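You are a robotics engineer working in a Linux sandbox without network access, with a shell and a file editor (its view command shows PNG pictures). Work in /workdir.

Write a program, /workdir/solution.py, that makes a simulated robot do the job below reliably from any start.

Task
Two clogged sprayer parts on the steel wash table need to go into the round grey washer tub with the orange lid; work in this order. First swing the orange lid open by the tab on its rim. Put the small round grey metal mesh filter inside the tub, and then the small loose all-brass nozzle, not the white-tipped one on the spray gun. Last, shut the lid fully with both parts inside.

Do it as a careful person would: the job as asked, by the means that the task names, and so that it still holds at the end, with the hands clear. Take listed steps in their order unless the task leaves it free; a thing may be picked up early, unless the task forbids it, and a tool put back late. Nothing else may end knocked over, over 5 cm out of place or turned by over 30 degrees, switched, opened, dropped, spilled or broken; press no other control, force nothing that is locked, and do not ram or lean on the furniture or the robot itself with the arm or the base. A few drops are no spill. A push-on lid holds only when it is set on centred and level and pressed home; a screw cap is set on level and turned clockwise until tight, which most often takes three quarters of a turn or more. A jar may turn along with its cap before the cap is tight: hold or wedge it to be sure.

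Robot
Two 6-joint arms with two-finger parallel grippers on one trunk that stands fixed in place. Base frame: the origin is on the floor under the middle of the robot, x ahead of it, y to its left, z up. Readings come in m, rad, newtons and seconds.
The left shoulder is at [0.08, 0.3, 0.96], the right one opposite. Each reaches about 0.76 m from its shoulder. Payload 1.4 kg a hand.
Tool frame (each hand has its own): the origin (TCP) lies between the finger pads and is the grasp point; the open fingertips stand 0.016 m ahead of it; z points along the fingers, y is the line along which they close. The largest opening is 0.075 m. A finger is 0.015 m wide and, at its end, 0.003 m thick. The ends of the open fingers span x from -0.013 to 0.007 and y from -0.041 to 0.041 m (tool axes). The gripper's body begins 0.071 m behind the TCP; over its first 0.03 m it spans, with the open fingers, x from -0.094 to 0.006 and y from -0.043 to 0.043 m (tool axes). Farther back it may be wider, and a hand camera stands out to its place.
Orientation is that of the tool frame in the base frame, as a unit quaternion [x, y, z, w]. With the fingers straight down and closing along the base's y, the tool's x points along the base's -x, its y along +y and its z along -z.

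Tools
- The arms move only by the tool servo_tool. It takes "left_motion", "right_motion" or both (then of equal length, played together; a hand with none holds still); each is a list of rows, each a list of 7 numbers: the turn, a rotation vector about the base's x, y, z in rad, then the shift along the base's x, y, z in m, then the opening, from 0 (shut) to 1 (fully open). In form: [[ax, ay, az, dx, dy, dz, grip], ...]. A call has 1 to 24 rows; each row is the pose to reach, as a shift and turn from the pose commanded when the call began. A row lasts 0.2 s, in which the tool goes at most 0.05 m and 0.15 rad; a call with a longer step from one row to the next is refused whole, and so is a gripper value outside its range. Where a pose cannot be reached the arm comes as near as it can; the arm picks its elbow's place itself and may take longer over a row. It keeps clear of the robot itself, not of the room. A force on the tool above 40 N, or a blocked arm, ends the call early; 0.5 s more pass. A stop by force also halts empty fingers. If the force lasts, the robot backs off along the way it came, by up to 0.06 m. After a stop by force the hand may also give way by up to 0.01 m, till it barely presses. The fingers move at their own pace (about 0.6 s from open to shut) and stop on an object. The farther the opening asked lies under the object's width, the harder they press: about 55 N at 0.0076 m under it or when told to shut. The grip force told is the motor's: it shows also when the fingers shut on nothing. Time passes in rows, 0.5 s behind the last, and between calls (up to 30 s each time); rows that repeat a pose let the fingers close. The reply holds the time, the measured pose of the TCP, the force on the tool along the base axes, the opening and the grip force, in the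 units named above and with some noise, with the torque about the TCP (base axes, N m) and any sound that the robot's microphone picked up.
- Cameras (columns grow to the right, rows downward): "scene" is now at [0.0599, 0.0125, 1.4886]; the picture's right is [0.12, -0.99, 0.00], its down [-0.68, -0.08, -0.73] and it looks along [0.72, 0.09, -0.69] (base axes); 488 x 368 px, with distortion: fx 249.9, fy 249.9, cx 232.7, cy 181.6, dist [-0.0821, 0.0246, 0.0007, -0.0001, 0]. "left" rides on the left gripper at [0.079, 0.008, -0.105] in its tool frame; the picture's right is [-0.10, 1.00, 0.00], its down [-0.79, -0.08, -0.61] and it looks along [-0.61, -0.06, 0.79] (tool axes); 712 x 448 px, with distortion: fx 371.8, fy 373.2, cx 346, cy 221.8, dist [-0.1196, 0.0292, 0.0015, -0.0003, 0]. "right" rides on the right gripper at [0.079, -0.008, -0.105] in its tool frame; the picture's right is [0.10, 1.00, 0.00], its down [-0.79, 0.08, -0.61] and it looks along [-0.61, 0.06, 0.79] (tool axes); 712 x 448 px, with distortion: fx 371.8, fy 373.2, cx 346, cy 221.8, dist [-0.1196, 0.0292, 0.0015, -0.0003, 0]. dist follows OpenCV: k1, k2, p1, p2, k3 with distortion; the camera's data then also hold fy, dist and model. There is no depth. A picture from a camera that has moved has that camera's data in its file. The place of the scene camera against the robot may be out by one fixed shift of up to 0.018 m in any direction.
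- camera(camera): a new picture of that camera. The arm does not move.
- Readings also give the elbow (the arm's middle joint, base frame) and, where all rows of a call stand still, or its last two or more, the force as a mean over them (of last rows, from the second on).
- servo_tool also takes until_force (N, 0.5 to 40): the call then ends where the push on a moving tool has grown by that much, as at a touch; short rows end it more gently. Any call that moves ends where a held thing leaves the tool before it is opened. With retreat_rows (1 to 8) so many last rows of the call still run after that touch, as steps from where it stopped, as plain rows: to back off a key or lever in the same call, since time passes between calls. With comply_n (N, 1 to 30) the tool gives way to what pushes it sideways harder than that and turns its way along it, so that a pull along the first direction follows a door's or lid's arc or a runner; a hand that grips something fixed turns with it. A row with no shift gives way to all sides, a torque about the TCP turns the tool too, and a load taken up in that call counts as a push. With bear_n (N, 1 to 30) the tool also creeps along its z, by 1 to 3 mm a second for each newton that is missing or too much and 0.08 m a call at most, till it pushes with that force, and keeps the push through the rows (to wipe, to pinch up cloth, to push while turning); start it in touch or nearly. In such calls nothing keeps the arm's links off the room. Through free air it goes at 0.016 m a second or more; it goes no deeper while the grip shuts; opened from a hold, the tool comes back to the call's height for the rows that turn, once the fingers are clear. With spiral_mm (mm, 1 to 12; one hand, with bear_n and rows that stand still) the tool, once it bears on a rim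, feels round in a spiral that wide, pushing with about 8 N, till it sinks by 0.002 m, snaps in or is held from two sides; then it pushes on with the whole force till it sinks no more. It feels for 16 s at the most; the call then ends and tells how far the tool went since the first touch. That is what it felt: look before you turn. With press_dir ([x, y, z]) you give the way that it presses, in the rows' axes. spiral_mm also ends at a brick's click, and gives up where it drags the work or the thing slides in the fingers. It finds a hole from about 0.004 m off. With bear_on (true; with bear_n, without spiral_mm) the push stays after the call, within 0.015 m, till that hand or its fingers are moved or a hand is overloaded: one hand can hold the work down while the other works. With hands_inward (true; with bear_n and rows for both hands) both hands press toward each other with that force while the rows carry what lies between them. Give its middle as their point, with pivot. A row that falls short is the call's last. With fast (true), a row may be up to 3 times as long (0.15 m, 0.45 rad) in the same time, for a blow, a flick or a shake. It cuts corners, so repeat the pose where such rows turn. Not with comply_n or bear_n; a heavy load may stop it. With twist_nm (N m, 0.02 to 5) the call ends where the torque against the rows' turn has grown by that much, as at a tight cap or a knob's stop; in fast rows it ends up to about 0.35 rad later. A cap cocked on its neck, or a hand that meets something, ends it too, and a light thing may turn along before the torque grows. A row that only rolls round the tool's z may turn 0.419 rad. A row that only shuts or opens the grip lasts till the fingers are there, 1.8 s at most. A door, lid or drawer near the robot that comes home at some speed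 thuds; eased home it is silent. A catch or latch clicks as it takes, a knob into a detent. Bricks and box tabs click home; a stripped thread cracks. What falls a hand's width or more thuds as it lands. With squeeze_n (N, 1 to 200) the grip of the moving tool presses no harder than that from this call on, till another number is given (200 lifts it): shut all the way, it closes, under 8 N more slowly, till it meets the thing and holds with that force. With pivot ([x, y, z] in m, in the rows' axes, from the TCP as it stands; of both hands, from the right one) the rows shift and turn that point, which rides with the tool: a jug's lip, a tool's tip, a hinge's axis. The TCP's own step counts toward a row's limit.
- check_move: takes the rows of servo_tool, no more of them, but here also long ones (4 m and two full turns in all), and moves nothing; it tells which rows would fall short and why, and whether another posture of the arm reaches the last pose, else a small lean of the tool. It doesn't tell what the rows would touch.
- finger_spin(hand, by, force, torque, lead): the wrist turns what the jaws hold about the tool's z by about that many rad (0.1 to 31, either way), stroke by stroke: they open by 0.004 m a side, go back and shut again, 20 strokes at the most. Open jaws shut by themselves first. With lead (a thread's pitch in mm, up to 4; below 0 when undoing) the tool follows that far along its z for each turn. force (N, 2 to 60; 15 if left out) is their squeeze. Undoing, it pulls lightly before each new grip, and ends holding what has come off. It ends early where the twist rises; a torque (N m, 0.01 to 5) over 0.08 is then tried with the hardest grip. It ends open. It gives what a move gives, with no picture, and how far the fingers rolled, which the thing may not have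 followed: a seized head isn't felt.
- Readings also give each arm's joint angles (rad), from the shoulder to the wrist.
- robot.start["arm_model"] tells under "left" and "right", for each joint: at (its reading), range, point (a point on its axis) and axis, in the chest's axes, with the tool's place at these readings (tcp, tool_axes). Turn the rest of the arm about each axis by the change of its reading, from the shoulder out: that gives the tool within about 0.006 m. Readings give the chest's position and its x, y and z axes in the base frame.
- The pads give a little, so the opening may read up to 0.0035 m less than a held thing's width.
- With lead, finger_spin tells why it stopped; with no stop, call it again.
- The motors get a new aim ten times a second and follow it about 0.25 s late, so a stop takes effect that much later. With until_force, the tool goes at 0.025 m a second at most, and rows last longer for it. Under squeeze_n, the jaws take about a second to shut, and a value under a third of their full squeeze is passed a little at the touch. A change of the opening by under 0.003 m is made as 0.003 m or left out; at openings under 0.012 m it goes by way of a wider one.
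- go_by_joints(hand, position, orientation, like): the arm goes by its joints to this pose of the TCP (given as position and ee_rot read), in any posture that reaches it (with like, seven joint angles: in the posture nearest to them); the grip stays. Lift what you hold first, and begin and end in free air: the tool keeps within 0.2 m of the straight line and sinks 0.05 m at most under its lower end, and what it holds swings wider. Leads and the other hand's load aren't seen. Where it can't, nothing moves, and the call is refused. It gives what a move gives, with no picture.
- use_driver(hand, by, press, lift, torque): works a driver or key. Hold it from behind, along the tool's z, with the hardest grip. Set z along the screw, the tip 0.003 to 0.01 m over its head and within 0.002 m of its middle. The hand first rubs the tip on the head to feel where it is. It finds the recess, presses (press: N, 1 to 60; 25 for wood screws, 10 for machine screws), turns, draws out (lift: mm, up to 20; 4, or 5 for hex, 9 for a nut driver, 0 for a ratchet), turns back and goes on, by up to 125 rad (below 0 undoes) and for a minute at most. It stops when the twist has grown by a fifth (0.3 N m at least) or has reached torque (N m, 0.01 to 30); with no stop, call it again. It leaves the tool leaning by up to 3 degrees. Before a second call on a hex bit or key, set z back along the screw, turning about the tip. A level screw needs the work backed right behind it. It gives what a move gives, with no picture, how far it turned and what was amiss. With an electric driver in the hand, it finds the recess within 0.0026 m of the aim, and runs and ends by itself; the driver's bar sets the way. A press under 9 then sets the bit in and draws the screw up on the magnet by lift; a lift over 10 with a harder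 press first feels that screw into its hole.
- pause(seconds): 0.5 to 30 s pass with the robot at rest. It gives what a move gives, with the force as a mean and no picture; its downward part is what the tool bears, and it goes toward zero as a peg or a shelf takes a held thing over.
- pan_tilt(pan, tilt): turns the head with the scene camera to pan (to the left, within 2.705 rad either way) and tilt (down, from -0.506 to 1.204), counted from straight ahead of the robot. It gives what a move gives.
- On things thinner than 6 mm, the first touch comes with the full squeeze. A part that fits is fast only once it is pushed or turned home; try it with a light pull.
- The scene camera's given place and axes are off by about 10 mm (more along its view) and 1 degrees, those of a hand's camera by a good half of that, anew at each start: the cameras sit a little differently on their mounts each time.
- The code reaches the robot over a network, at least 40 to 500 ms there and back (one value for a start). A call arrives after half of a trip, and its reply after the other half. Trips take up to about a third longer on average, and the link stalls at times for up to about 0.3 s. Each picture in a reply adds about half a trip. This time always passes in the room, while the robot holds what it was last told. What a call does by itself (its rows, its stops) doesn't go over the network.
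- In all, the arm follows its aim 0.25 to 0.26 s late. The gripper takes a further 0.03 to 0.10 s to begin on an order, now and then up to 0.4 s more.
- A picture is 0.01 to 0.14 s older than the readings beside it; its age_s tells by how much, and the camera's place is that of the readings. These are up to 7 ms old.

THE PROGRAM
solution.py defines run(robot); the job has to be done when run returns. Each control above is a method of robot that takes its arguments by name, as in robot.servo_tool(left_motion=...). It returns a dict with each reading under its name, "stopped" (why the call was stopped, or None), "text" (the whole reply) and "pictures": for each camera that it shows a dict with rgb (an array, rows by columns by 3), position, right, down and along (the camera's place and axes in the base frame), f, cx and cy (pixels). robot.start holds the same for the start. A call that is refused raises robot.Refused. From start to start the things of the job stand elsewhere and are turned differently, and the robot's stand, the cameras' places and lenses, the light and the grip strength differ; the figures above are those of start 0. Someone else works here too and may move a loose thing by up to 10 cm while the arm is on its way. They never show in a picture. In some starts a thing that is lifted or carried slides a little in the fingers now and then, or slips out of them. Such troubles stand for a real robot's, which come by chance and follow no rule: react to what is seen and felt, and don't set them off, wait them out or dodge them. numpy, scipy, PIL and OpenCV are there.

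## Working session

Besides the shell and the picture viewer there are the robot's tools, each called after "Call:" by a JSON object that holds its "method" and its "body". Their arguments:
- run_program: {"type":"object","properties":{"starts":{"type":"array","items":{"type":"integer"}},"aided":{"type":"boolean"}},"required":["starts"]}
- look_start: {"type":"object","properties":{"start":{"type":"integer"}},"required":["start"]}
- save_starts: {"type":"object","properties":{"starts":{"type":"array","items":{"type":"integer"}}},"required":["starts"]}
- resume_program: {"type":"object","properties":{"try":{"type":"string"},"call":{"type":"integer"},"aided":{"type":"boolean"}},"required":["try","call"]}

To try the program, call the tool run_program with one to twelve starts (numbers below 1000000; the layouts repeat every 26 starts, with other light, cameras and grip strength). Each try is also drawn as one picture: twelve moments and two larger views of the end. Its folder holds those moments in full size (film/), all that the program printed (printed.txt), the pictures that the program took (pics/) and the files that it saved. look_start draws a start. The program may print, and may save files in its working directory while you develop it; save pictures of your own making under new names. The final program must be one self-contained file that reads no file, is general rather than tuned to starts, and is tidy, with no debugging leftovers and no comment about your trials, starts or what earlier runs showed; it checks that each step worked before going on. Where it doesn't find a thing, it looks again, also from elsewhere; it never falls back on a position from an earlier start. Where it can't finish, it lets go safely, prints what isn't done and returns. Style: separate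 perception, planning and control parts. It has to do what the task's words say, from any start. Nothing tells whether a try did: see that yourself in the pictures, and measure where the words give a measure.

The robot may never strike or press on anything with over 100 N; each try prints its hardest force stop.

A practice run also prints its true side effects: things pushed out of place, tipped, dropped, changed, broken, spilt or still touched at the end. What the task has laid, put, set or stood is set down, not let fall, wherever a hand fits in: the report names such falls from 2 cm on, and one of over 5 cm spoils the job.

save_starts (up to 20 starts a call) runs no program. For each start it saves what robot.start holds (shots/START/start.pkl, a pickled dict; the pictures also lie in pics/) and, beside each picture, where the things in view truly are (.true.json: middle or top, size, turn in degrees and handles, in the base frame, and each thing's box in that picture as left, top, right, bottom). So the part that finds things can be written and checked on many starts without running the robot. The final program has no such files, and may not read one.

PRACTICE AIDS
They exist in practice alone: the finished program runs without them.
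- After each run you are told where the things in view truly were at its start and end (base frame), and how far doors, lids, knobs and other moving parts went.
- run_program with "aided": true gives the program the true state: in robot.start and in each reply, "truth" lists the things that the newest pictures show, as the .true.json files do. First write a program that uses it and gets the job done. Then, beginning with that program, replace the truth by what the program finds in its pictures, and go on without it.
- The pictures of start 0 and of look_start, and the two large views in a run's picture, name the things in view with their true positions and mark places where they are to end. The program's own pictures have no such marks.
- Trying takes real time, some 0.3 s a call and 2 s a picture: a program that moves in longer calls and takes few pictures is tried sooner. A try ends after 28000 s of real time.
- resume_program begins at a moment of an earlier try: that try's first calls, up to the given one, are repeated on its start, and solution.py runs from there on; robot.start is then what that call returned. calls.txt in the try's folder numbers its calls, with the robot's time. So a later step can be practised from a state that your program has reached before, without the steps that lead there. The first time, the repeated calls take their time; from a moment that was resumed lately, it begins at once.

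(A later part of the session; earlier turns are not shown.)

```bash
cd /workdir && cat src/planning.py
```

```text
# ---------------------------------------------------------------------------
# Planning: poses and paths in joint space that keep clear of the room
# ---------------------------------------------------------------------------

def orientation_grid(directions=600, rolls=24):
    """Evenly spread tool orientations that point neither up nor back."""
    k = np.arange(directions) + 0.5
    height, bearing = 1 - 2 * k / directions, k * np.pi * (3 - math.sqrt(5))
    z = np.c_[np.sqrt(1 - height ** 2) * np.cos(bearing), np.sqrt(1 - height ** 2) * np.sin(bearing), height]
    z = z[(z[:, 2] < 0.6) & (z[:, 0] > -0.5)]
    y = unit(np.cross(UP, z))
    frames = np.stack([np.cross(y, z), y, z], 2)
    return (frames[:, None] @ turn(np.outer(np.arange(rolls) * 2 * np.pi / rolls, UP))).reshape(-1, 3, 3)


ORIENTATIONS = orientation_grid()


def shortfall(value, wanted):
    """A cost that is 0 from the wanted value up, and 1 at a value of 0."""
    return np.maximum(1 - value / wanted, 0) ** 2


def densify(path, step=0.04):
    rows = [path[0]]
    for a, b in zip(path, path[1:]):
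        rows += list(np.linspace(a, b, int(np.abs(b - a).max() / step) + 2)[1:])
    return np.array(rows)


class Reach:
    """One arm in the room, with the lid at a given angle and the fingers at a given opening."""

    def __init__(self, arm, room, angle, width, load=None, bare=None):
        self.arm, self.room, self.angle, self.width, self.bare = arm, room, angle, width, bare
        plus, minus, rest = hand_balls(arm.side, width)
        self.hand = np.vstack([plus, minus, rest] + ([] if load is None else [load]))
        ends = np.nonzero(plus[:, 2] > -0.025)[0]
        self.ends = {1: ends, -1: ends + len(plus), 0: np.r_[ends, ends + len(plus)]}

    def gaps(self, q):
        """For each joint row and each ball, the room left to the lid's plate and to everything else."""
        middles, radii = self.arm.balls(q, self.hand)
        plate, others = self.room.gaps(middles, self.angle, self.bare)
        return plate - radii, others - radii

    def clearance(self, q):
        return np.minimum(*self.gaps(q)).min(1)

    def escape(self, q, prefer, wanted=0.03, legs=3):
        """A way of straight legs out of a tight pose, as joint rows from that pose on."""
        path = [q]
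        spread = np.vstack([[0, 0, 0], 0.45 * ORIENTATIONS[::24 * 7, :, 2], -0.45 * ORIENTATIONS[::24 * 7, :, 2]])
        steps = np.array([0.008, 0.02, 0.035, 0.05])
        for _ in range(legs):
            pos, rot = self.arm.forward(path[-1])
            ways = unit(np.vstack([unit(prefer) + spread, unit(prefer) + 2.5 * spread[1:]]))
            rows, slack = self.arm.inverse((pos + ways[:, None] * steps[:, None]).reshape(-1, 3), rot[None])
            room = np.minimum(*self.gaps(rows))
            cost = shortfall(room, wanted).max(1) + 0.1 * shortfall(room, 2 * wanted).mean(1) + 5.0 * (slack < 0.02)
            best = np.argmin(cost.reshape(len(ways), -1) @ [1, 1, 1, 1.5] - 0.5 * ways @ unit(prefer))
            path += list(rows.reshape(len(ways), -1, 6)[best])
            if self.clearance(path[-1])[0] >= wanted:
                break
        return path

    def route(self, start, goal):
        """A free path between two postures, with as wide a margin as can be found; or None."""
        ends = np.array([start, goal])
        at_ends = self.clearance(ends) - 0.003
        for margin in (0.03, 0.02, 0.012):
            def advance(a, b):
                """The last free posture on the straight way from a to b."""
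                rows = densify([a, b])
                apart = np.abs(rows[:, None] - ends).max(2)
                needed = np.minimum((at_ends + margin * apart).min(1), margin)
                blocked = (self.clearance(rows) < needed) | ~(self.workable(rows) | (apart.min(1) < 0.3))
                return rows[max(np.argmax(blocked) - 2, 0)] if blocked.any() else b
            paths = [self._connect(start, goal, advance, np.random.default_rng(seed)) for seed in range(3)]
            paths = [self._shorten(path, advance) for path in paths if path]
            if paths:
                return min(paths, key=lambda path: np.linalg.norm(np.diff(path, axis=0), axis=1).sum())
        return None

    def _connect(self, start, goal, advance, rng):
        """Grows a tree of free postures from either end till the two meet."""
        if advance(start, goal) is goal:
            return [start, goal]
        low, high = self.arm.limits.T
        trees = [[[start]], [[goal]]]
        for attempt in range(200):
            pos, rot = self.arm.forward(start + (goal - start) * np.clip(rng.normal(0.5, 0.5), 0, 1))
            shifted, slack = self.arm.inverse(pos + rng.normal([0, 0, 0.06], 0.05), rot)
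            via = shifted if slack > 0.1 else self.arm.inverse(pos, rot)[0]
            via = np.clip(via + rng.normal(0, 0.05 + attempt / 300, 6), low + 0.15, high - 0.15)
            branches = []
            for tree in trees[::1 if attempt % 2 else -1]:
                branch = min(tree, key=lambda branch: np.linalg.norm(branch[-1] - via))
                via = advance(branch[-1], via)
                branches.append(branch + [via])
                if np.abs(via - branch[-1]).max() > 0.05:
                    tree.append(branches[-1])
            if branches[0][-1] is branches[1][-1]:
                first, second = branches[::1 if attempt % 2 else -1]
                return first + second[-2::-1]
        return None

    def workable(self, q):
        """Whether the servo, which is given poses, can be led through these postures."""
        back, slack = self.arm.inverse(*self.arm.forward(q))
        return (slack > 0.02) & (np.abs(back - q).max(1) < 0.05)

    @staticmethod
    def _shorten(path, advance):
        path = path if len(path) == 2 else list(densify(path, 0.2))
        short, k = [path[0]], 0
        while k < len(path) - 1:
            k = next((j for j in range(len(path) - 1, k + 1, -1) if advance(path[k], path[j]) is path[j]), k + 1)
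            short.append(path[k])
        return short


def viewpoints(reach, lens, ray, target, distance):
    """Free postures in which the hand camera, at lens in the tool frame, has the target along ray."""
    sights = ORIENTATIONS @ unit(ray)
    rots = ORIENTATIONS[sights[:, 2] < -0.35]
    sights = rots @ unit(ray)
    q, slack = reach.arm.inverse(target - distance * sights - rots @ lens, rots)
    q, sights = q[slack > 0.12], sights[slack > 0.12]
    if len(q):
        free = reach.clearance(q) > 0.035
        q, sights = q[free], sights[free]
    return q, sights


UNDER, TOP = -1, 1
NIB = np.array([-0.002, 0.0, TIP])      # the middle of a finger's end, on its pad
STATIONS = np.linspace(TIP, -0.03, 14)
FINGER_END = finger_balls(np.c_[STATIONS, np.array([np.interp(-STATIONS, -FINGER[:, 0], c) for c in FINGER.T[1:]]).T])


class Touch:
    """One way of touching the lid: with the +y or -y finger of an open hand (1, -1), or with a shut hand (0)."""

    def __init__(self, arm, finger, face):
        self.arm, self.finger, self.face = arm, finger, face
        self.width = JAW if finger else 0.0
        self.nib = NIB + [0, finger * JAW / 2, 0]
        self.mirrors = [finger] if finger else [1, -1]

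    def positions(self, tub, angle, rots, spots):
        """Where the TCP is when the finger just touches, with its end over these spots of the lid's plane."""
        balls = np.vstack([FINGER_END * [1, m, 1, 1] for m in self.mirrors])
        rel = (balls[:, :3] - NIB) @ (tub.lid_axes(angle).T @ rots).transpose(0, 2, 1)
        beside = tub.outline_gap(rel[..., 0] + spots[:, :1], rel[..., 1] + spots[:, 1:])
        bulge = np.sqrt(np.maximum(balls[:, 3] ** 2 - beside ** 2, 0)) - self.face * rel[..., 2]
        height = np.where(beside < balls[:, 3], bulge, 0).max(1) * self.face + (LID_TOP if self.face == TOP else LID_UNDER)
        return tub.from_lid(np.c_[spots, height], angle) - rots @ self.nib

    def ramp(self, tub, angle, rots):
        """The sine of the slope at which the finger meets the lid's edge; from 0 down its end meets the face."""
        edges = unit([(x, m * y, -1) for m in self.mirrors for x in (0, -0.5) for y in (0, 0.2)])
        return ((-self.face * tub.lid_axes(angle)[:, 2] @ rots) @ edges.T).max(1)

    def clearance(self, reach, q):
        """The room left round the arm, but for the touch itself."""
        plate, others = reach.gaps(q)
        plate[:, reach.ends[self.finger]] = 1
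        return np.minimum(plate, others).min(1)


def touches(arms, face):
    return [Touch(arm, finger, face) for arm in arms.values() for finger in (1, -1, 0)]


def search(cost_of, rots, extras, scatter, scales=(1.0, 0.5, 0.25)):
    """The cheapest pair of orientation and further numbers: from the given ones, then round the best of them."""
    rng = np.random.default_rng(0)
    costs = cost_of(rots, extras)
    for scale in scales:
        best = np.argsort(costs)[:15]
        best = np.repeat(best[np.isfinite(costs[best])], 25)
        if not len(best):
            return np.inf, None, None
        noise = scale * (np.arange(len(best)) % 25 > 0)[:, None]
        rots = rots[best] @ turn(noise * rng.normal(0, 0.09, (len(best), 3)))
        extras = extras[best] + noise * rng.normal(0, scatter, extras[best].shape)
        costs = cost_of(rots, extras)
    best = np.argmin(costs)
    return costs[best], rots[best], extras[best]


def all_pairs(rots, extras):
    extras = np.array(extras, float)
    return np.repeat(rots, len(extras), 0), np.tile(extras, (len(rots), 1))


class LidPose:
    """A touch at one spot of the lid, kept in the tub's axes so that it follows a new estimate of the tub."""

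    def __init__(self, touch, tub, angle, rot, spot, cost=0.0):
        self.touch, self.angle, self.spot, self.cost = touch, angle, np.array(spot), cost
        self.rot = tub.axes.T @ rot

    def pose(self, tub, off=0.0):
        rot = tub.axes @ self.rot
        pos = self.touch.positions(tub, self.angle, rot[None], self.spot[None])[0]
        return pos + off * self.touch.face * tub.lid_axes(self.angle)[:, 2], rot

    def joints(self, tub, off=0.0):
        return self.touch.arm.inverse(*self.pose(tub, off))[0]

    def toward(self, other, share):
        rot = turn(share * rotvec_of(other.rot @ self.rot.T)) @ self.rot
        return LidPose(self.touch, Tub(0, 0, 0), self.angle + share * (other.angle - self.angle), rot,
                       self.spot + share * (other.spot - self.spot))


RUN_UP = 0.025


def plan_flick(arms, room):
    """The best pose from which a finger can strike up under the tab of the shut lid."""
    tub, best = room.tub, None
    for touch in touches(arms, UNDER):
        if not touch.finger:
            continue
        arm, reach = touch.arm, Reach(touch.arm, room, 0.0, touch.width)

        def cost_of(rots, spots):
            costs = np.full(len(rots), np.inf)
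            pos = touch.positions(tub, 0.0, rots, spots)
            rows, slacks = zip(*(arm.inverse(pos + lift * UP, rots) for lift in (0, -RUN_UP, 0.06)))
            slack = np.min(slacks, 0)
            ok = slack > 0.03
            if ok.any():
                room_left = np.minimum(*(touch.clearance(reach, q[ok]) for q in rows[:2]))
                hold = np.minimum(TAB_END - spots[ok, 0], TAB_HALF - np.abs(spots[ok, 1]))
                costs[ok] = (4 * shortfall(room_left, 0.015) + 4 * shortfall(hold, 0.016) + shortfall(slack[ok], 0.3)
                             + 2 * np.maximum(touch.ramp(tub, 0.0, rots[ok]) + 0.1, 0) ** 2
                             + 1 + touch.finger * rots[ok, 2, 1])
            return costs
        level = ORIENTATIONS[-touch.finger * ORIENTATIONS[:, 2, 1] > 0.6]
        cost, rot, spot = search(cost_of, *all_pairs(level, [(0.240, 0.0)]), 0.003)
        if np.isfinite(cost) and (best is None or cost < best.cost):
            best = LidPose(touch, tub, 0.0, rot, spot, cost)
    return best


class BlockGrip:
    """A pinch across the hinge block, by which the tub can be turned on the table."""

    STAND_OFF = 0.04

    def __init__(self, arm, lean, mirrored):
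        self.arm = arm
        self.rot = turn([0, -lean, 0]) @ np.diag([1.0, -1.0, -1.0] if mirrored else [-1.0, 1.0, -1.0])

    def solve(self, tub, off=0.0):
        rot = tub.axes @ self.rot
        return self.arm.inverse(tub.middle + tub.axes @ [-0.1105, 0, 0.896] - rot @ (NIB + off * UP), rot)

    def joints(self, tub, off=0.0):
        return self.solve(tub, off)[0]

    def cost(self, room):
        """How awkward the pinch is with the tub where the room has it."""
        rows, slacks = zip(*(self.solve(room.tub, off) for off in (0.0, self.STAND_OFF)))
        if min(slacks) < 0.06:
            return np.inf
        reach = Reach(self.arm, room, 0.0, JAW)
        gaps = np.minimum(*reach.gaps(np.array(rows)))
        gaps[:, reach.ends[0]] += 0.012
        return 4 * shortfall(gaps.min(), 0.018) + 2 * shortfall(min(slacks), 0.35) if gaps.min() > 0.005 else np.inf


def plan_turn(arms, room, goal):
    """The pinch that takes the tub well on toward a goal, and the tub's places on the way; or None."""
    ends = [np.r_[tub.middle[:2], tub.heading] for tub in (room.tub, goal)]
    tubs = [Tub(*row) for row in np.linspace(*ends, int(abs(goal.heading - room.tub.heading) / 0.14) + 3)]
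    best = (np.inf, None)
    for arm, lean, mirrored in itertools.product(arms.values(), np.arange(0.4, 1.35, 0.1), (False, True)):
        grip, worst = BlockGrip(arm, lean, mirrored), 0.0
        for k, tub in enumerate(tubs):
            worst = max(worst, grip.cost(Room(tub, room.foamer)))
            if worst > best[0] or worst == np.inf:
                break
            left = len(tubs) - 1 - k
            total = worst + 0.3 * left + (left > 0)
            if k >= 2 and total < best[0]:
                best = (total, (grip, tubs[:k + 1]))
    return best[1]


def plan_stroke(arms, room, start, goal):
    """Lid poses that push the lid from one angle as far toward another as one touch does well."""
    face = UNDER if goal > start else TOP
    angles = np.linspace(start, goal, int(abs(goal - start) / 0.15) + 2)
    options = [_stroke_with(touch, room, angles) for touch in touches(arms, face)]
    return min(options, key=lambda option: option[0])[1]


def _stroke_with(touch, room, angles):
    tub, arm = room.tub, touch.arm
    holds = ([(0.235, 0.010, 0.0), (0.240, -0.002, 0.5)] if touch.face == UNDER
             else [(0.232, 0.014, 0.0), (0.240, 0.0, 0.5), (0.195, 0.0, 0.5)])
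    layers, best = [], (np.inf, None, None)
    for k, angle in enumerate(angles):
        rots = ORIENTATIONS[touch.ramp(tub, angle, ORIENTATIONS) < 0.55]
        rough, slack = arm.inverse(tub.from_lid([0.225, 0, 0], angle) - rots @ touch.nib, rots)
        keep = slack > -0.05
        if layers and keep.any():
            keep[keep] = cdist(rough[keep], layers[-1]["q"], "chebyshev").min(1) < 0.5
        if not keep.any():
            break
        rots, kinds = all_pairs(rots[keep], holds)
        spots = kinds[:, :1] * [1, 0] + kinds[:, 1:2] * (rots[:, :, 2] @ tub.lid_axes(angle))[:, :2]
        q, slack = arm.inverse(touch.positions(tub, angle, rots, spots), rots)
        room_left = np.where(slack > 0.05, 1.0, -1.0)
        room_left[slack > 0.05] = touch.clearance(Reach(arm, room, angle, touch.width), q[slack > 0.05])
        cost = (4 * shortfall(room_left, 0.025) + 2 * shortfall(slack, 0.3) + kinds[:, 2]
                + 4 * np.maximum(touch.ramp(tub, angle, rots), 0) ** 2)
        cost = np.where(room_left > 0.003, cost * (1 if layers else 2), np.inf)
        back = np.zeros(len(q), int)
        if layers:
            apart = cdist(q, layers[-1]["q"])
            ways = np.where(apart < 0.55, 5 * apart ** 2, np.inf) + layers[-1]["cost"] + 20 * cdist(spots, layers[-1]["spot"])
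            back = ways.argmin(1)
            cost += ways.min(1)
        live = np.argsort(cost)[:min(600, np.isfinite(cost).sum())]
        if not len(live):
            break
        layers.append({"q": q[live], "rot": rots[live], "spot": spots[live], "cost": cost[live], "back": back[live]})
        left = len(angles) - 1 - k
        total = layers[-1]["cost"][0] + 2.5 * left + 4 * (left > 0)
        if k >= min(2, len(angles) - 1) and total < best[0]:
            best = (total, k, 0)
    total, last, node = best
    poses = []
    for k in range(last, -1, -1) if last else ():
        layer = layers[k]
        poses.insert(0, LidPose(touch, tub, angles[k], layer["rot"][node], layer["spot"][node], layer["cost"][node]))
        node = layer["back"][node]
    return total, poses


FINE = (1.0, 1.0, 0.7, 0.5, 0.35, 0.25)
PINCH = np.array([-0.0035, 0.0, 0.011])     # the point of the pads that is put on a part's axis


class Grasp:
    """A way of pinching a part: the tool's orientation, and the opening that it comes down with."""

    HOVER = 0.07

    def __init__(self, arm, part, rot, cost=0.0):
        self.arm, self.part, self.rot, self.cost = arm, part, rot, cost
        self.width = 2 * part.radius + 0.028

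    def positions(self, rots, sighting):
        """Where the TCP is when the pads lie on the part's axis, as low down as it is to be held."""
        foot = sighting.middle[2] - self.part.half_height(sighting.stance)
        lowest = (FINGER_END[:, :3] @ rots[:, 2].T - FINGER_END[:, 3:]).min(0)
        return np.c_[sighting.middle[:2] - rots[:, :2] @ PINCH, foot + self.part.overhang(sighting.stance) - lowest]

    def joints(self, sighting, lift=0.0):
        return self.arm.inverse(self.positions(self.rot[None], sighting)[0] + lift * self.retreat(self.rot), self.rot)[0]

    @staticmethod
    def retreat(rots):
        return unit(UP - rots[..., 2])

    def load(self, sighting):
        """The held part's middle in the tool frame."""
        return self.rot.T @ (sighting.middle - self.positions(self.rot[None], sighting)[0])


def plan_grasp(arm, room, angle, part, sighting, lean, clutter):
    """The best grasp with the tool leaning by about lean toward its camera, and the fingers clear of clutter."""
    grasp = Grasp(arm, part, None)
    reach = Reach(arm, room, angle, grasp.width, bare=sighting.middle)
    low = reach.hand[reach.hand[:, 2] > -0.025]

    def orientations(yaws, leans):
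        return turn(np.outer(yaws, UP)) @ turn(np.outer(-leans, [0, 1, 0])) @ np.diag([-1.0, 1.0, -1.0])
    yaws, leans = (grid.ravel() for grid in np.meshgrid(np.arange(-np.pi, np.pi, 0.07), np.arange(-0.56, 0.8, 0.07)))
    rots = orientations(yaws, leans)
    pos = grasp.positions(rots, sighting)
    rows, slacks = zip(*(arm.inverse(pos + lift * grasp.retreat(rots), rots) for lift in (0, grasp.HOVER)))
    slack = np.min(slacks, 0)
    ok = slack > 0.05
    if not ok.any():
        return None
    rots, pos, leans = rots[ok], pos[ok], leans[ok]
    gaps = np.minimum(*reach.gaps(rows[0][ok]))
    gaps[:, reach.ends[0]] += 0.015
    room_left = np.minimum(gaps.min(1), reach.clearance(rows[1][ok]))
    cost = (6 * shortfall(room_left, 0.02) + 2 * shortfall(slack[ok], 0.3) + ((leans - lean) / 0.3) ** 2
            + 0.05 * np.sum((rows[0][ok] - arm.at) ** 2, 1))
    if not part.upright(sighting.stance):
        cost += 20 * (rots[:, :, 1] @ sighting.stance[:, 2]) ** 2
    if len(clutter):
        fingers = (low[:, :3] @ rots.transpose(0, 2, 1) + pos[:, None])[..., :2]
        cost += 3 * shortfall(cKDTree(clutter[:, :2]).query(fingers)[0] - low[:, 3], 0.018).max(1)
    best = np.argmin(np.where(room_left > 0, cost, np.inf))
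    return Grasp(arm, part, rots[best], cost[best]) if room_left[best] > 0 else None


class Deposit:
    """A straight way down into the tub to where a part is let go, kept in the tub's axes."""

    STEPS = np.array([0.0, 0.025, 0.05, 0.08, 0.12])

    def __init__(self, arm, rot, pos, way, fall, cost):
        self.arm, self.rot, self.pos, self.way, self.fall, self.cost = arm, rot, pos, way, fall, cost

    def joints(self, tub, lift=0.0):
        return self.arm.inverse(tub.middle + tub.axes @ (self.pos + lift * self.way), tub.axes @ self.rot)[0]


def plan_deposit(arm, room, angle, part, load, up, taken=()):
    """The best way to set a part on the tub's floor; load is its middle in the tool frame, up its way up there.

    The further numbers that are sought are the part's place, its height over the floor, and the way's lean."""
    tub = room.tub
    reach = Reach(arm, room, angle, 2 * part.grip_radius + 0.012, load=np.r_[load, part.radius])
    near_floor = np.r_[reach.ends[0], len(reach.hand) - 1]

    def way_of(extras):
        return unit(np.c_[10 * extras[:, 3:], np.ones(len(extras))])

    def place_of(rots, extras):
        return tub.middle + np.c_[extras[:, :2], TUB_FLOOR + part.height / 2 + np.abs(extras[:, 2])] - rots @ load

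    def cost_of(rots, extras, steps=Deposit.STEPS):
        costs = np.full(len(rots), np.inf)
        rows, slacks = zip(*(arm.inverse(place_of(rots, extras) + step * way_of(extras), rots) for step in steps))
        slack = np.min(slacks, 0)
        ok = (slack > 0.04) & (np.hypot(*extras[:, :2].T) < 0.068) & (np.abs(extras[:, 2]) < 0.036)
        if ok.any():
            gaps = np.array([np.minimum(*reach.gaps(q[ok])) for q in rows])
            gaps[0][:, near_floor] += 0.015
            tight = shortfall(gaps.min(2), 0.016 + 0.08 * steps[:, None])
            askew = 2 - 2 * rots[ok, 2] @ up
            costs[ok] = (5 * tight.max(0) + 3 * tight.mean(0) + shortfall(slack[ok], 0.25) + 3 * askew
                         + (extras[ok, 2] / 0.02) ** 2)
        for place in taken:
            costs += 12 * shortfall(np.linalg.norm(extras[:, :2] + tub.middle[:2] - place[:2], axis=1), 0.055)
        return costs
    spots = box_grid([0.05, 0.05], [5, 5])
    spots = spots[np.hypot(*spots.T) < 0.06]
    rots = ORIENTATIONS[(ORIENTATIONS[:, 2, 2] < -0.55) & (np.abs(ORIENTATIONS[:, 2, 1]) < 0.7)]
    rots, extras = all_pairs(rots, np.c_[spots, np.tile([0.012, 0, 0], (len(spots), 1))])
    rough = np.argsort(cost_of(rots, extras, Deposit.STEPS[:1]))[:150]
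    rots, extras = np.repeat(rots[rough], 9, 0), np.repeat(extras[rough], 9, 0)
    extras[:, 3:] = np.tile(box_grid([0.04, 0.04], [3, 3]), (len(rough), 1))
    cost, rot, extra = search(cost_of, rots, extras, [0.008, 0.008, 0.006, 0.015, 0.015], FINE)
    if rot is None:
        return None
    pos = place_of(rot[None], extra[None])[0] - tub.middle
    return Deposit(arm, tub.axes.T @ rot, tub.axes.T @ pos, tub.axes.T @ way_of(extra[None])[0], abs(extra[2]), cost)


def plan_transfer(arms, room, angle, part, sighting, clutter, taken):
    """The grasp, by either arm, that best suits the way into the tub."""
    best = (np.inf, None)
    for arm in sorted(arms.values(), key=lambda arm: np.linalg.norm(arm.points[0][:2] - sighting.middle[:2])):
        for lean in (0.45, -0.35, 0.1):
            grasp = plan_grasp(arm, room, angle, part, sighting, lean, clutter)
            if grasp is None or grasp.cost > best[0]:
                continue
            deposit = plan_deposit(arm, room, angle, part, grasp.load(sighting), grasp.rot[2], taken)
            if deposit and grasp.cost + deposit.cost < best[0]:
                best = (grasp.cost + deposit.cost, grasp)
        if best[0] < 3:
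            break
    return best[1]
```

```bash
cd /workdir && cat src/perception.py src/parts.py
```

```text
# ---------------------------------------------------------------------------
# Perception: cameras, the lid, the parts, and the errors of the arms' readings
# ---------------------------------------------------------------------------

FINGER_OUTLINE = np.array([     # a finger's silhouette near its tip: x, y from the pad, z
    [-0.0255, 0.0, -0.0107], [-0.0194, 0.0, -0.0007], [-0.0051, 0.0, 0.0162], [0.0042, 0.0007, 0.0184],
    [0.0052, 0.0032, 0.0185], [0.0052, 0.0061, 0.0023], [0.0052, 0.0074, -0.0055], [0.0052, 0.0109, -0.0167]])


def sample(image, pixels):
    return map_coordinates(image, [pixels[..., 1], pixels[..., 0]], order=1, mode="nearest")


def box_grid(half_sizes, counts):
    axes = [np.linspace(-half, half, count) for half, count in zip(half_sizes, counts)]
    return np.stack(np.meshgrid(*axes), -1).reshape(-1, len(axes))


class Camera:
    """A lens at a place; axes holds the picture's right, its down and the line of sight as columns."""

    def __init__(self, picture, place=None, axes=None):
        self.picture = picture
        self.place = np.array(picture["position"], float) if place is None else place
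        given = np.stack([picture["right"], picture["down"], picture["along"]], 1)
        self.axes = Rotation.from_matrix(given).as_matrix() if axes is None else axes
        self.focal = np.array([picture["f"], picture.get("fy", picture["f"])], float)
        self.centre = np.array([picture["cx"], picture["cy"]], float)
        self.distortion = np.array(picture.get("dist", np.zeros(5)), float)
        self.size = np.array(picture["rgb"].shape[1::-1])

    def pixels(self, points):
        local = (points - self.place) @ self.axes
        depth = np.maximum(local[..., 2], 0.01)
        x, y = np.clip(local[..., 0] / depth, -1.6, 1.6), np.clip(local[..., 1] / depth, -1.6, 1.6)
        k1, k2, p1, p2, k3 = self.distortion
        r = x * x + y * y
        bulge = 1 + r * (k1 + r * (k2 + r * k3))
        bent = [x * bulge + 2 * p1 * x * y + p2 * (r + 2 * x * x), y * bulge + 2 * p2 * x * y + p1 * (r + 2 * y * y)]
        return np.stack(bent, -1) * self.focal + self.centre

    def rays(self, pixels):
        bent = (np.reshape(pixels, (-1, 1, 2)) - self.centre) / self.focal
        flat = cv2.undistortPoints(bent, np.eye(3), self.distortion).reshape(-1, 2)
        return unit(np.c_[flat, np.ones(len(flat))] @ self.axes.T)

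    def on_plane(self, pixels, height):
        rays = self.rays(pixels)
        return self.place + rays * ((height - self.place[2]) / np.minimum(rays[:, 2], -1e-3))[:, None]

    def shows(self, pixels, border=2):
        return np.all((pixels >= border) & (pixels <= self.size - 1 - border), -1)


def lens_shift(cameras, width):
    """How far a hand's camera sits from its given place, told by the fingers in its pictures.

    The cameras are given in the tool frame, and so is the shift."""
    ends = list(zip(FINGER_OUTLINE, FINGER_OUTLINE[1:], (8, 8, 8, 3, 8, 8, 6)))
    points = np.vstack([np.linspace(a, b, n + 2)[1:-1] for a, b, n in ends]) + [0, width / 2, 0]
    ahead = points + 1e-4 * np.vstack([np.tile(unit(b - a), (n, 1)) for a, b, n in ends])
    slopes = []
    for camera in cameras:
        light = cv2.GaussianBlur(np.log(camera.picture["rgb"].astype(np.float32).mean(2) + 15), (0, 0), 1.0)
        slopes.append([cv2.Sobel(light, cv2.CV_32F, 1, 0) / 8, cv2.Sobel(light, cv2.CV_32F, 0, 1) / 8])
    lens = cameras[0]

    def best_of(shifts):
        score = 0
        for mirror in (1, -1):
            flip = [1, mirror, 1]
            along = mirror * unit(lens.pixels(ahead * flip) - lens.pixels(points * flip))
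            at = lens.pixels(points * flip - shifts[:, None]).astype(np.float32)
            for pair in slopes:
                gx, gy = (cv2.remap(slope, at, None, cv2.INTER_LINEAR) for slope in pair)
                rise = gx * along[:, 1] - gy * along[:, 0]
                rise = np.where(rise > 0, rise, -0.5 * rise)
                score = score + (rise / (rise + 0.06)).mean(1)
        return shifts[np.argmax(score)]

    rough = best_of(box_grid([0.017, 0.015, 0.028], [29, 25, 23]) @ lens.axes.T)
    return best_of(rough + box_grid([0.0015, 0.0015, 0.003], [11, 11, 11]) @ lens.axes.T)


def orange_mask(rgb):
    """The lid's pixels, cut off at half the strength of its colour."""
    r, g, b = np.moveaxis(cv2.GaussianBlur(rgb.astype(np.float32), (0, 0), 0.6), -1, 0)
    strength = np.minimum(g - b, 0.8 * (r - g))
    core = ((strength > 0.16 * r) & (r - b > 0.55 * r) & (strength > 12)).astype(np.uint8)
    core = cv2.morphologyEx(core, cv2.MORPH_OPEN, np.ones((2, 2), np.uint8))
    near = np.ones((5, 5), np.uint8)
    typical = cv2.blur(strength * core, (7, 7)) / np.maximum(cv2.blur(core.astype(np.float32), (7, 7)), 1e-3)
    return (cv2.dilate(core, near) > 0) & (strength > 0.5 * typical)


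def signed_distance(mask):
    """Pixels to the mask's edge, above zero outside it."""
    mask = mask.astype(np.uint8)
    outside = cv2.distanceTransform(1 - mask, cv2.DIST_L2, 5)
    inside = cv2.distanceTransform(mask, cv2.DIST_L2, 5)
    return cv2.GaussianBlur(np.where(mask > 0, 0.5 - inside, outside - 0.5).astype(float), (0, 0), 0.7)


def lid_outline():
    """Points round the lid in its own plane, and their outward normals."""
    start = math.asin(TAB_HALF / LID_RADIUS)
    round_ = np.linspace(start + 0.05, 2 * np.pi - start - 0.05, 90)
    rim = np.c_[np.cos(round_), np.sin(round_)]
    side = np.linspace(HINGE + LID_RADIUS + 0.002, TAB_END - 0.003, 8)
    end = np.linspace(0.003 - TAB_HALF, TAB_HALF - 0.003, 12)
    points = np.vstack([rim * LID_RADIUS + [HINGE, 0], np.c_[side, 0 * side + TAB_HALF],
                        np.c_[side, 0 * side - TAB_HALF], np.c_[0 * end + TAB_END, end]])
    return points, np.vstack([rim, np.tile([0, 1], (8, 1)), np.tile([0, -1], (8, 1)), np.tile([1, 0], (12, 1))])


OUTLINE, OUTLINE_NORMALS = lid_outline()


def lid_silhouette(tub, angle, eye):
    """The points of the lid's rim that bound it as seen from eye."""
    local = tub.to_lid(eye, angle)
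    facing = np.einsum("ij,ij->i", local[:2] - OUTLINE, OUTLINE_NORMALS) > 0
    above = local[2] > (LID_UNDER + LID_TOP) / 2
    return tub.from_lid(np.c_[OUTLINE, np.where(facing == above, LID_UNDER, LID_TOP)], angle)


def hidden(points, eye, balls):
    """Which points lie behind one of the balls (x, y, z, radius)."""
    far = np.linalg.norm(points - eye, axis=1)
    rel = balls[:, :3] - eye
    along = ((points - eye) / far[:, None]) @ rel.T
    beside = (rel ** 2).sum(1) - along ** 2
    return np.any((beside < balls[:, 3] ** 2) & (along > 0) & (along < far[:, None]), 1)


class LidFit:
    """Lays the lid's outline on its edge in one picture.

    The unknowns are the tub's x, y and heading, the lid's angle, the camera's shift and turn,
    and by how many pixels the mask is too wide."""

    def __init__(self, camera, blockers):
        self.camera, self.blockers = camera, blockers
        self.mask = orange_mask(camera.picture["rgb"])
        self.field = None

    def moved(self, guess):
        return Camera(self.camera.picture, self.camera.place + guess[4:7], turn(guess[7:10]) @ self.camera.axes)

    def focus(self, guess, margin):
        """Keeps the orange patches that lie near the expected lid; tells whether there are any."""
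        pixels = self.moved(guess).pixels(lid_silhouette(Tub(*guess[:3]), guess[3], self.camera.place))
        region = cv2.fillConvexPoly(np.zeros(self.mask.shape, np.uint8), cv2.convexHull(pixels.astype(np.int32)), 1)
        region = cv2.distanceTransform(1 - region, cv2.DIST_L2, 3) <= margin
        count, labels, stats, _ = cv2.connectedComponentsWithStats(self.mask.astype(np.uint8))
        inside = np.bincount(labels[region], minlength=count) * (np.arange(count) > 0)
        if inside.max() < 40:
            return False
        kept = np.isin(labels, np.nonzero(inside >= max(10, 0.03 * inside.max()))[0]).astype(np.uint8)
        rims = cv2.findContours(kept, cv2.RETR_EXTERNAL, cv2.CHAIN_APPROX_NONE)[0]
        self.field = signed_distance(cv2.drawContours(kept, rims, -1, 1, -1))
        return True

    def visible(self, guess):
        tub, camera = Tub(*guess[:3]), self.moved(guess)
        points = lid_silhouette(tub, guess[3], camera.place)
        covered = tub.hides(points, camera.place, guess[3], plate=False)
        return camera.shows(camera.pixels(points), 4) & ~covered & ~hidden(points, self.camera.place, self.blockers)

    def misses(self, guess, seen):
        points = lid_silhouette(Tub(*guess[:3]), guess[3], self.camera.place)[seen]
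        return sample(self.field, self.moved(guess).pixels(points)) + guess[10]

    def badness(self, guess, tolerance):
        """The mean of a bounded miss over the outline; what can't be seen counts as half wrong."""
        seen = self.visible(guess)
        miss = (self.misses(guess, seen) / tolerance) ** 2
        return (np.sum(miss / (1 + miss)) + 0.5 * np.sum(~seen)) / len(seen)

    def solve(self, guess, mean, spread, tolerances):
        """The likeliest unknowns, their covariance, and the misses of the outline's visible points."""
        root = np.linalg.cholesky(spread)
        white = np.linalg.solve(root, guess - mean)
        for tolerance in tolerances:
            seen = self.visible(mean + root @ white)

            def errors(w):
                miss = self.misses(mean + root @ w, seen) / tolerance
                return np.r_[0.7 * np.sign(miss) * np.sqrt(np.log1p(miss ** 2)), w]
            result = least_squares(errors, white, max_nfev=12, ftol=1e-3)
            white = result.x
        guess = mean + root @ white
        return guess, root @ np.linalg.inv(result.jac.T @ result.jac) @ root.T, self.misses(guess, seen)


class Belief:
    """A Gaussian estimate of the tub, the lid's angle, the scene camera's error and the arms' errors.

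    An arm's error is an offset and a slope for each joint, and a small turn of its camera."""

    SCENE = slice(4, 10)
    HANDS = {"left": slice(10, 25), "right": slice(25, 40)}

    def __init__(self, arms):
        self.arms = arms
        hand = np.r_[0.012, 0.03, 0.03, 0.03, 0.03, 0.045, np.full(6, 0.013), np.full(3, 0.01)]
        self.mean = np.zeros(40)
        self.spread = np.diag(np.r_[0.1, 0.1, 2.0, 0.002, np.full(3, 0.015), np.full(3, 0.018), hand, hand] ** 2)
        self.mounts = {}

    @property
    def tub(self):
        return Tub(*self.mean[:3])

    @property
    def angle(self):
        return float(self.mean[3])

    def doubt(self, place=0.0, heading=0.0, angle=0.0):
        """Allows for the tub or its lid having moved by about so much."""
        self.spread[:4, :4] += np.diag(np.square([place, place, heading, angle]))

    def expect_angle(self, angle, doubt):
        self.spread[3, :] = self.spread[:, 3] = 0
        self.mean[3], self.spread[3, 3] = angle, doubt ** 2

    def joint_error(self, side, q):
        error = self.mean[self.HANDS[side]]
        return error[:6] + error[6:12] * (q - self.arms[side].at)

    def true_joints(self, side, read):
        return read + self.joint_error(side, read)

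    def read_joints(self, side, true):
        return true - self.joint_error(side, true - self.joint_error(side, true))

    def camera(self, name, picture):
        """The camera as it truly stood, how the state moves it (shift, turn), and the covariance of the rest."""
        given = Camera(picture)
        moves = np.zeros((6, len(self.mean)))
        if name == "scene":
            moves[:, self.SCENE] = np.eye(6)
            error = self.mean[self.SCENE]
            return Camera(picture, given.place + error[:3], turn(error[3:]) @ given.axes), moves, 1e-7 * np.eye(6)
        arm, (lens, axes, shift) = self.arms[name], self.mounts[name]
        rot = given.axes @ axes.T
        read = arm.inverse(given.place - rot @ lens, rot)[0]
        pos, rot = arm.forward(self.true_joints(name, read))
        tilt = turn(self.mean[self.HANDS[name]][12:])
        tips = np.array([0.0, 0.0, TIP])
        offset = rot @ (tips + tilt @ (lens + shift - tips))
        speed = arm.jacobian(read)
        speed[:3] += np.cross(speed[3:].T, offset).T
        about_tips = np.vstack([np.cross(rot.T, offset - rot @ tips).T, rot])
        moves[:, self.HANDS[name]] = np.hstack([speed, speed * (read - arm.at), about_tips])
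        return Camera(picture, pos + offset, rot @ tilt @ axes), moves, 0.0025 ** 2 * speed @ speed.T + 1e-7 * np.eye(6)

    def observe_lid(self, name, picture, blockers):
        """Takes in one picture; tells whether the lid is where it was expected, or None if too little of it shows."""
        camera, moves, noise = self.camera(name, picture)
        link = np.vstack([np.eye(4, len(self.mean)), moves, np.zeros(len(self.mean))])
        spread = link @ self.spread @ link.T
        spread[4:10, 4:10] += noise
        spread[10, 10] = 0.4 ** 2
        mean = np.r_[self.mean[:4], np.zeros(7)]
        fit = LidFit(camera, blockers)
        blur = self._pixel_doubt(fit, mean, spread)
        if fit.visible(mean).sum() < 20 and blur < 30:
            return None
        if not fit.focus(mean, 2 * blur):
            return False
        tolerances = [t for t in (30, 10, 4) if t < blur] + [2, 1]
        results = [fit.solve(guess, mean, spread, tolerances) for guess in self._guesses(fit, mean, spread, blur)]
        guess, narrowed, misses = max(results, key=lambda result: np.sum(np.abs(result[2]) < 1.5))
        surprise = (guess - mean) @ np.linalg.solve(spread, guess - mean)
        fitting = np.sum(np.abs(misses) < 1.5)
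        self.quality = (fitting, len(misses), surprise, blur)
        if fitting < 0.6 * len(misses) or surprise > 60:
            return False
        if fitting < 20:
            return None
        gain = self.spread @ link.T @ np.linalg.inv(spread)
        self.mean += gain @ (guess - mean)
        self.spread -= gain @ (spread - narrowed) @ gain.T
        return True

    @staticmethod
    def _pixel_doubt(fit, mean, spread):
        """By how many pixels the lid's outline may lie off in the picture."""
        def drawn(guess):
            return fit.moved(guess).pixels(Tub(*guess[:3]).from_lid(np.c_[OUTLINE, 0 * OUTLINE[:, 0]][::9], guess[3]))
        shifts = [(drawn(mean + 0.01 * column) - drawn(mean)) * 100 for column in np.linalg.cholesky(spread).T]
        return 3 + float(np.median(np.sqrt(np.sum(np.square(shifts), (0, 2)))))

    @staticmethod
    def _guesses(fit, mean, spread, blur):
        """Where to begin the fit: as expected, and at the best lid angle and heading where these are unsure."""
        guesses = [mean]
        if spread[3, 3] > 0.1 ** 2:
            scan = [np.r_[mean[:3], angle, mean[4:]] for angle in np.arange(0, 1.67, 0.06)]
            guesses.append(min(scan, key=lambda guess: fit.badness(guess, 0.012 * fit.camera.focal[0])))
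        if spread[2, 2] > 0.04 ** 2:
            placed = fit.solve(guesses[-1], mean, spread, [t for t in (30, 10) if t < blur] + [4, 2])[0]
            swing = min(3 * math.sqrt(spread[2, 2]), math.pi)
            scan = [placed + offset * np.eye(11)[2] for offset in np.arange(-swing, swing, 0.04)]
            guesses.append(min(scan, key=lambda guess: fit.badness(guess, 1.5)))
        return guesses

    def find_tub(self, picture, blockers):
        """Looks for the lid anywhere on the table in a scene picture."""
        camera = self.camera("scene", picture)[0]
        count, labels, stats, middles = cv2.connectedComponentsWithStats(orange_mask(picture["rgb"]).astype(np.uint8))
        tub = self.tub
        offset = tub.from_lid([HINGE, 0, LID_TOP], self.angle) - tub.middle
        places = camera.on_plane(middles, offset[2]) - offset
        on_table = (places[:, 0] > 0.25) & (places[:, 0] < 0.9) & (np.abs(places[:, 1]) < 0.5)
        areas = stats[:, cv2.CC_STAT_AREA] * on_table * (np.arange(count) > 0)
        if areas.max() < 100:
            return False
        self.mean[:2] = places[np.argmax(areas), :2]
        self.doubt(place=0.05, heading=0.3)
        return self.observe_lid("scene", picture, blockers)


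CELL = 0.04
CELL_SPOTS = box_grid([CELL / 2, CELL / 2, 0], [21, 21, 1])


class Sighting:
    """A part as one picture shows it: its middle, the turn of its axes, and how well it fits."""

    def __init__(self, middle, stance, score, eye):
        self.middle, self.stance, self.score, self.eye = middle, stance, score, eye


class PartFinder:
    """Lays a part's silhouette on a picture: it has a dark rim, its own colour inside, and smooth ground round it."""

    POINTS = 36

    def __init__(self, camera, part, blockers, floor):
        self.camera, self.part, self.floor = camera, part, floor
        r, g, b = np.moveaxis(np.log(camera.picture["rgb"].astype(np.float32) + 12), -1, 0)
        covered = np.zeros(r.shape, np.float32)
        depths = (blockers[:, :3] - camera.place) @ camera.axes[:, 2]
        for (u, v), radius, depth in zip(camera.pixels(blockers[:, :3]), blockers[:, 3], depths):
            if depth > 0.02:
                cv2.circle(covered, (int(u), int(v)), int(radius * camera.focal[0] / depth), 1.0, -1)
        covered = cv2.morphologyEx(covered, cv2.MORPH_CLOSE, np.ones((11, 11), np.uint8))
        self.layers = np.dstack([(r + g + b) / 3, (r + g) / 2 - b, r - g, covered])
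        self.blurred = {}

    def silhouette(self, middle, stance):
        """Points along the silhouette, as pixels from the middle's, and their outward normals."""
        centre = self.camera.pixels(middle)
        pieces = [self.camera.pixels(piece @ stance.T + middle) - centre for piece in self.part.pieces]
        zoom = 60 / max(np.abs(piece).max() for piece in pieces)
        mask = np.zeros((129, 129), np.uint8)
        for piece in pieces:
            cv2.fillConvexPoly(mask, cv2.convexHull(np.round(piece * zoom + 64).astype(np.int32)), 1)
        rim = max(cv2.findContours(mask, cv2.RETR_EXTERNAL, cv2.CHAIN_APPROX_NONE)[0], key=len)[:, 0] - 64.0
        marks = np.arange(self.POINTS) * len(rim) // self.POINTS
        along = unit(rim[(marks + 4) % len(rim)] - rim[marks - 4])
        return rim[marks] / zoom, along[:, ::-1] * [-1, 1]

    def scores(self, centres, rim, normals, reach):
        """The fit, up to about 1, of a silhouette at these pixels; the rim is probed reach pixels to each side."""
        blur = round(reach * 1.6) / 4
        if blur not in self.blurred:
            self.blurred[blur] = cv2.GaussianBlur(self.layers, (0, 0), blur)
        probes = np.vstack([rim + k * reach * normals for k in (-1, 0, 1, 2.2)] + [0.4 * rim])
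        values = cv2.remap(self.blurred[blur], (centres[:, None] + probes).astype(np.float32), None,
                           cv2.INTER_LINEAR, borderValue=(0, 0, 0, 1))
        inner, on, outer, ground, core = np.split(values, 5, axis=1)
        seen = np.maximum(inner[..., 3], ground[..., 3]) < 0.05

        def mean(x, scale):
            return np.sum(seen * x / (np.abs(x) + scale), 1) / np.maximum(seen.sum(1), 0.75 * self.POINTS)
        dark_rim = (inner + outer)[..., 0] / 2 - on[..., 0]
        if self.part.colour[1, 0] > 0:
            edge = mean(dark_rim + (inner - outer)[..., 1], 0.09)
        else:
            edge = mean(dark_rim, 0.03) if self.floor == TABLE else mean((inner - outer)[..., 0], 0.12)
        rough = np.maximum(np.abs(ground - outer)[..., :2] - 0.08, 0).sum(-1)
        core[..., 0] = (core - ground)[..., 0].mean(1, keepdims=True)
        odd = np.maximum(self.part.colour[:, 0] - core[..., :3], 0) + np.maximum(core[..., :3] - self.part.colour[:, 1], 0)
        return edge - 0.5 * mean(rough, 0.2) - mean(odd @ [self.floor == TABLE, 1, 1], 0.15)

    def size(self, middle):
        """The part's radius in pixels."""
        return self.part.radius * self.camera.focal[0] / ((middle - self.camera.place) @ self.camera.axes[:, 2])

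    def search(self, cells, stances, hides, count=3):
        """The best sightings in square cells of the floor, leaving out the places that hides tells are hidden."""
        found = []
        for stance in stances:
            middles = np.c_[cells, np.full(len(cells), self.floor + self.part.half_height(stance))]
            for middle in middles[self.camera.shows(self.camera.pixels(middles), -30)]:
                size = self.size(middle)
                if 2.5 < size < 80:
                    spots = middle + CELL_SPOTS
                    scores = self.scores(self.camera.pixels(spots), *self.silhouette(middle, stance), max(1.3, 0.2 * size))
                    found.append(Sighting(spots[np.argmax(scores)], stance, scores.max(), self.camera.place))
        found = sorted(found, key=lambda sighting: -sighting.score)[:20 * count]
        found = [s for s in found if not hides(s.middle[None], self.camera.place)[0]][:3 * count]
        best = sorted(map(self.refine, found), key=lambda sighting: -sighting.score)
        return [s for k, s in enumerate(best) if all(np.linalg.norm(s.middle - o.middle) > 0.025 for o in best[:k])][:count]

    def refine(self, sighting):
        """Fits the place in the picture, and weighs the distance told by size against that told by the floor."""
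        middle, stance, eye = sighting.middle, sighting.stance, self.camera.place
        size = self.size(middle)
        for reach, span, stretch in ((0.15, 0.2, 0.08), (0.08, 0.06, 0.025)):
            rim, normals = self.silhouette(middle, stance)
            centres = self.camera.pixels(middle) + box_grid([max(span * size, 0.7)] * 2, [13, 13])
            scales = 1 + np.linspace(-stretch, stretch, 9 if size > 10 else 1) * (size > 10)
            table = np.array([self.scores(centres, rim * scale - 0.6 * normals, normals, max(1.3, reach * size)) for scale in scales])
            k, j = np.unravel_index(np.argmax(table), table.shape)
            middle = eye + self.camera.rays(centres[j])[0] * np.linalg.norm(middle - eye) / scales[k]
        ray, by_size = unit(middle - eye), np.linalg.norm(middle - eye)
        by_floor = (self.floor + self.part.half_height(stance) - eye[2]) / min(ray[2], -0.05)
        distance = np.average([by_size, by_floor], weights=[(size / 0.7 / by_size) ** 2, (ray[2] / 0.004) ** 2])
        s = Sighting(eye + distance * ray, stance, table.max(), eye)
        s.debug = (by_size, by_floor)
        return s

    def clutter(self, sighting):
        """Places near a part where the picture shows sharp edges, which the bare steel has not."""
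        layers = cv2.GaussianBlur(self.layers, (0, 0), 1.5)
        sharp = np.abs(layers - cv2.GaussianBlur(layers, (0, 0), 4))[..., :2].max(2) > 0.045
        places = sighting.middle * [1, 1, 0] + box_grid([0.08, 0.08, 0], [54, 54, 1]) + (self.floor + 0.01) * UP
        pixels = self.camera.pixels(places)
        apart = np.linalg.norm(pixels - self.camera.pixels(sighting.middle), axis=1) / self.size(sighting.middle)
        covered = sample(cv2.dilate(layers[..., 3], np.ones((17, 17), np.uint8)), pixels) > 0.05
        return places[self.camera.shows(pixels) & (sample(sharp.astype(float), pixels) > 0.5) & ~covered & (apart > 2)]


def cells_round(middle, radius):
    """Middles of the search cells that cover a disc."""
    count = int(radius / CELL + 0.5)
    cells = box_grid([count * CELL] * 2, [2 * count + 1] * 2)
    return cells[np.hypot(*cells.T) < radius + CELL / 2] + middle[:2]


def find_table_edge(camera):
    """How far ahead the table begins: the last line across the picture that is sharp all along."""
    light = cv2.GaussianBlur(np.log(camera.picture["rgb"].astype(np.float32).mean(2) + 12), (0, 0), 0.8)
    ahead = np.arange(0.22, 0.55, 0.002)
    x, y = np.meshgrid(ahead, np.linspace(-0.4, 0.4, 81), indexing="ij")
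    profile = sample(light, camera.pixels(np.stack([x, y, 0 * x + TABLE], -1)))
    step = np.median(profile[3:] - profile[:-3], 1)
    return float(ahead[np.nonzero(step >= 0.6 * step.max())[0][-1]])


def find_foamer(camera):
    """Where the pump bottle behind the tub stands, by its green collar and the green cap above it."""
    r, g, b = np.moveaxis(camera.picture["rgb"].astype(np.float32) + 12, -1, 0)
    green = cv2.GaussianBlur(np.clip(np.log(g / np.maximum(r, b)) / 0.25, 0, 1), (0, 0), 2.5)
    places = box_grid([0.25, 0.4], [101, 161]) + [0.85, 0]
    collar, cap = (sample(green, camera.pixels(np.c_[places, np.full(len(places), z)] + [dx, 0, 0]))
                   for dx, z in ((-0.02, 1.003), (0.0, 1.122)))
    score = collar * cap
    return np.average(places, 0, score ** 4) if score.max() > 0.1 else None
```

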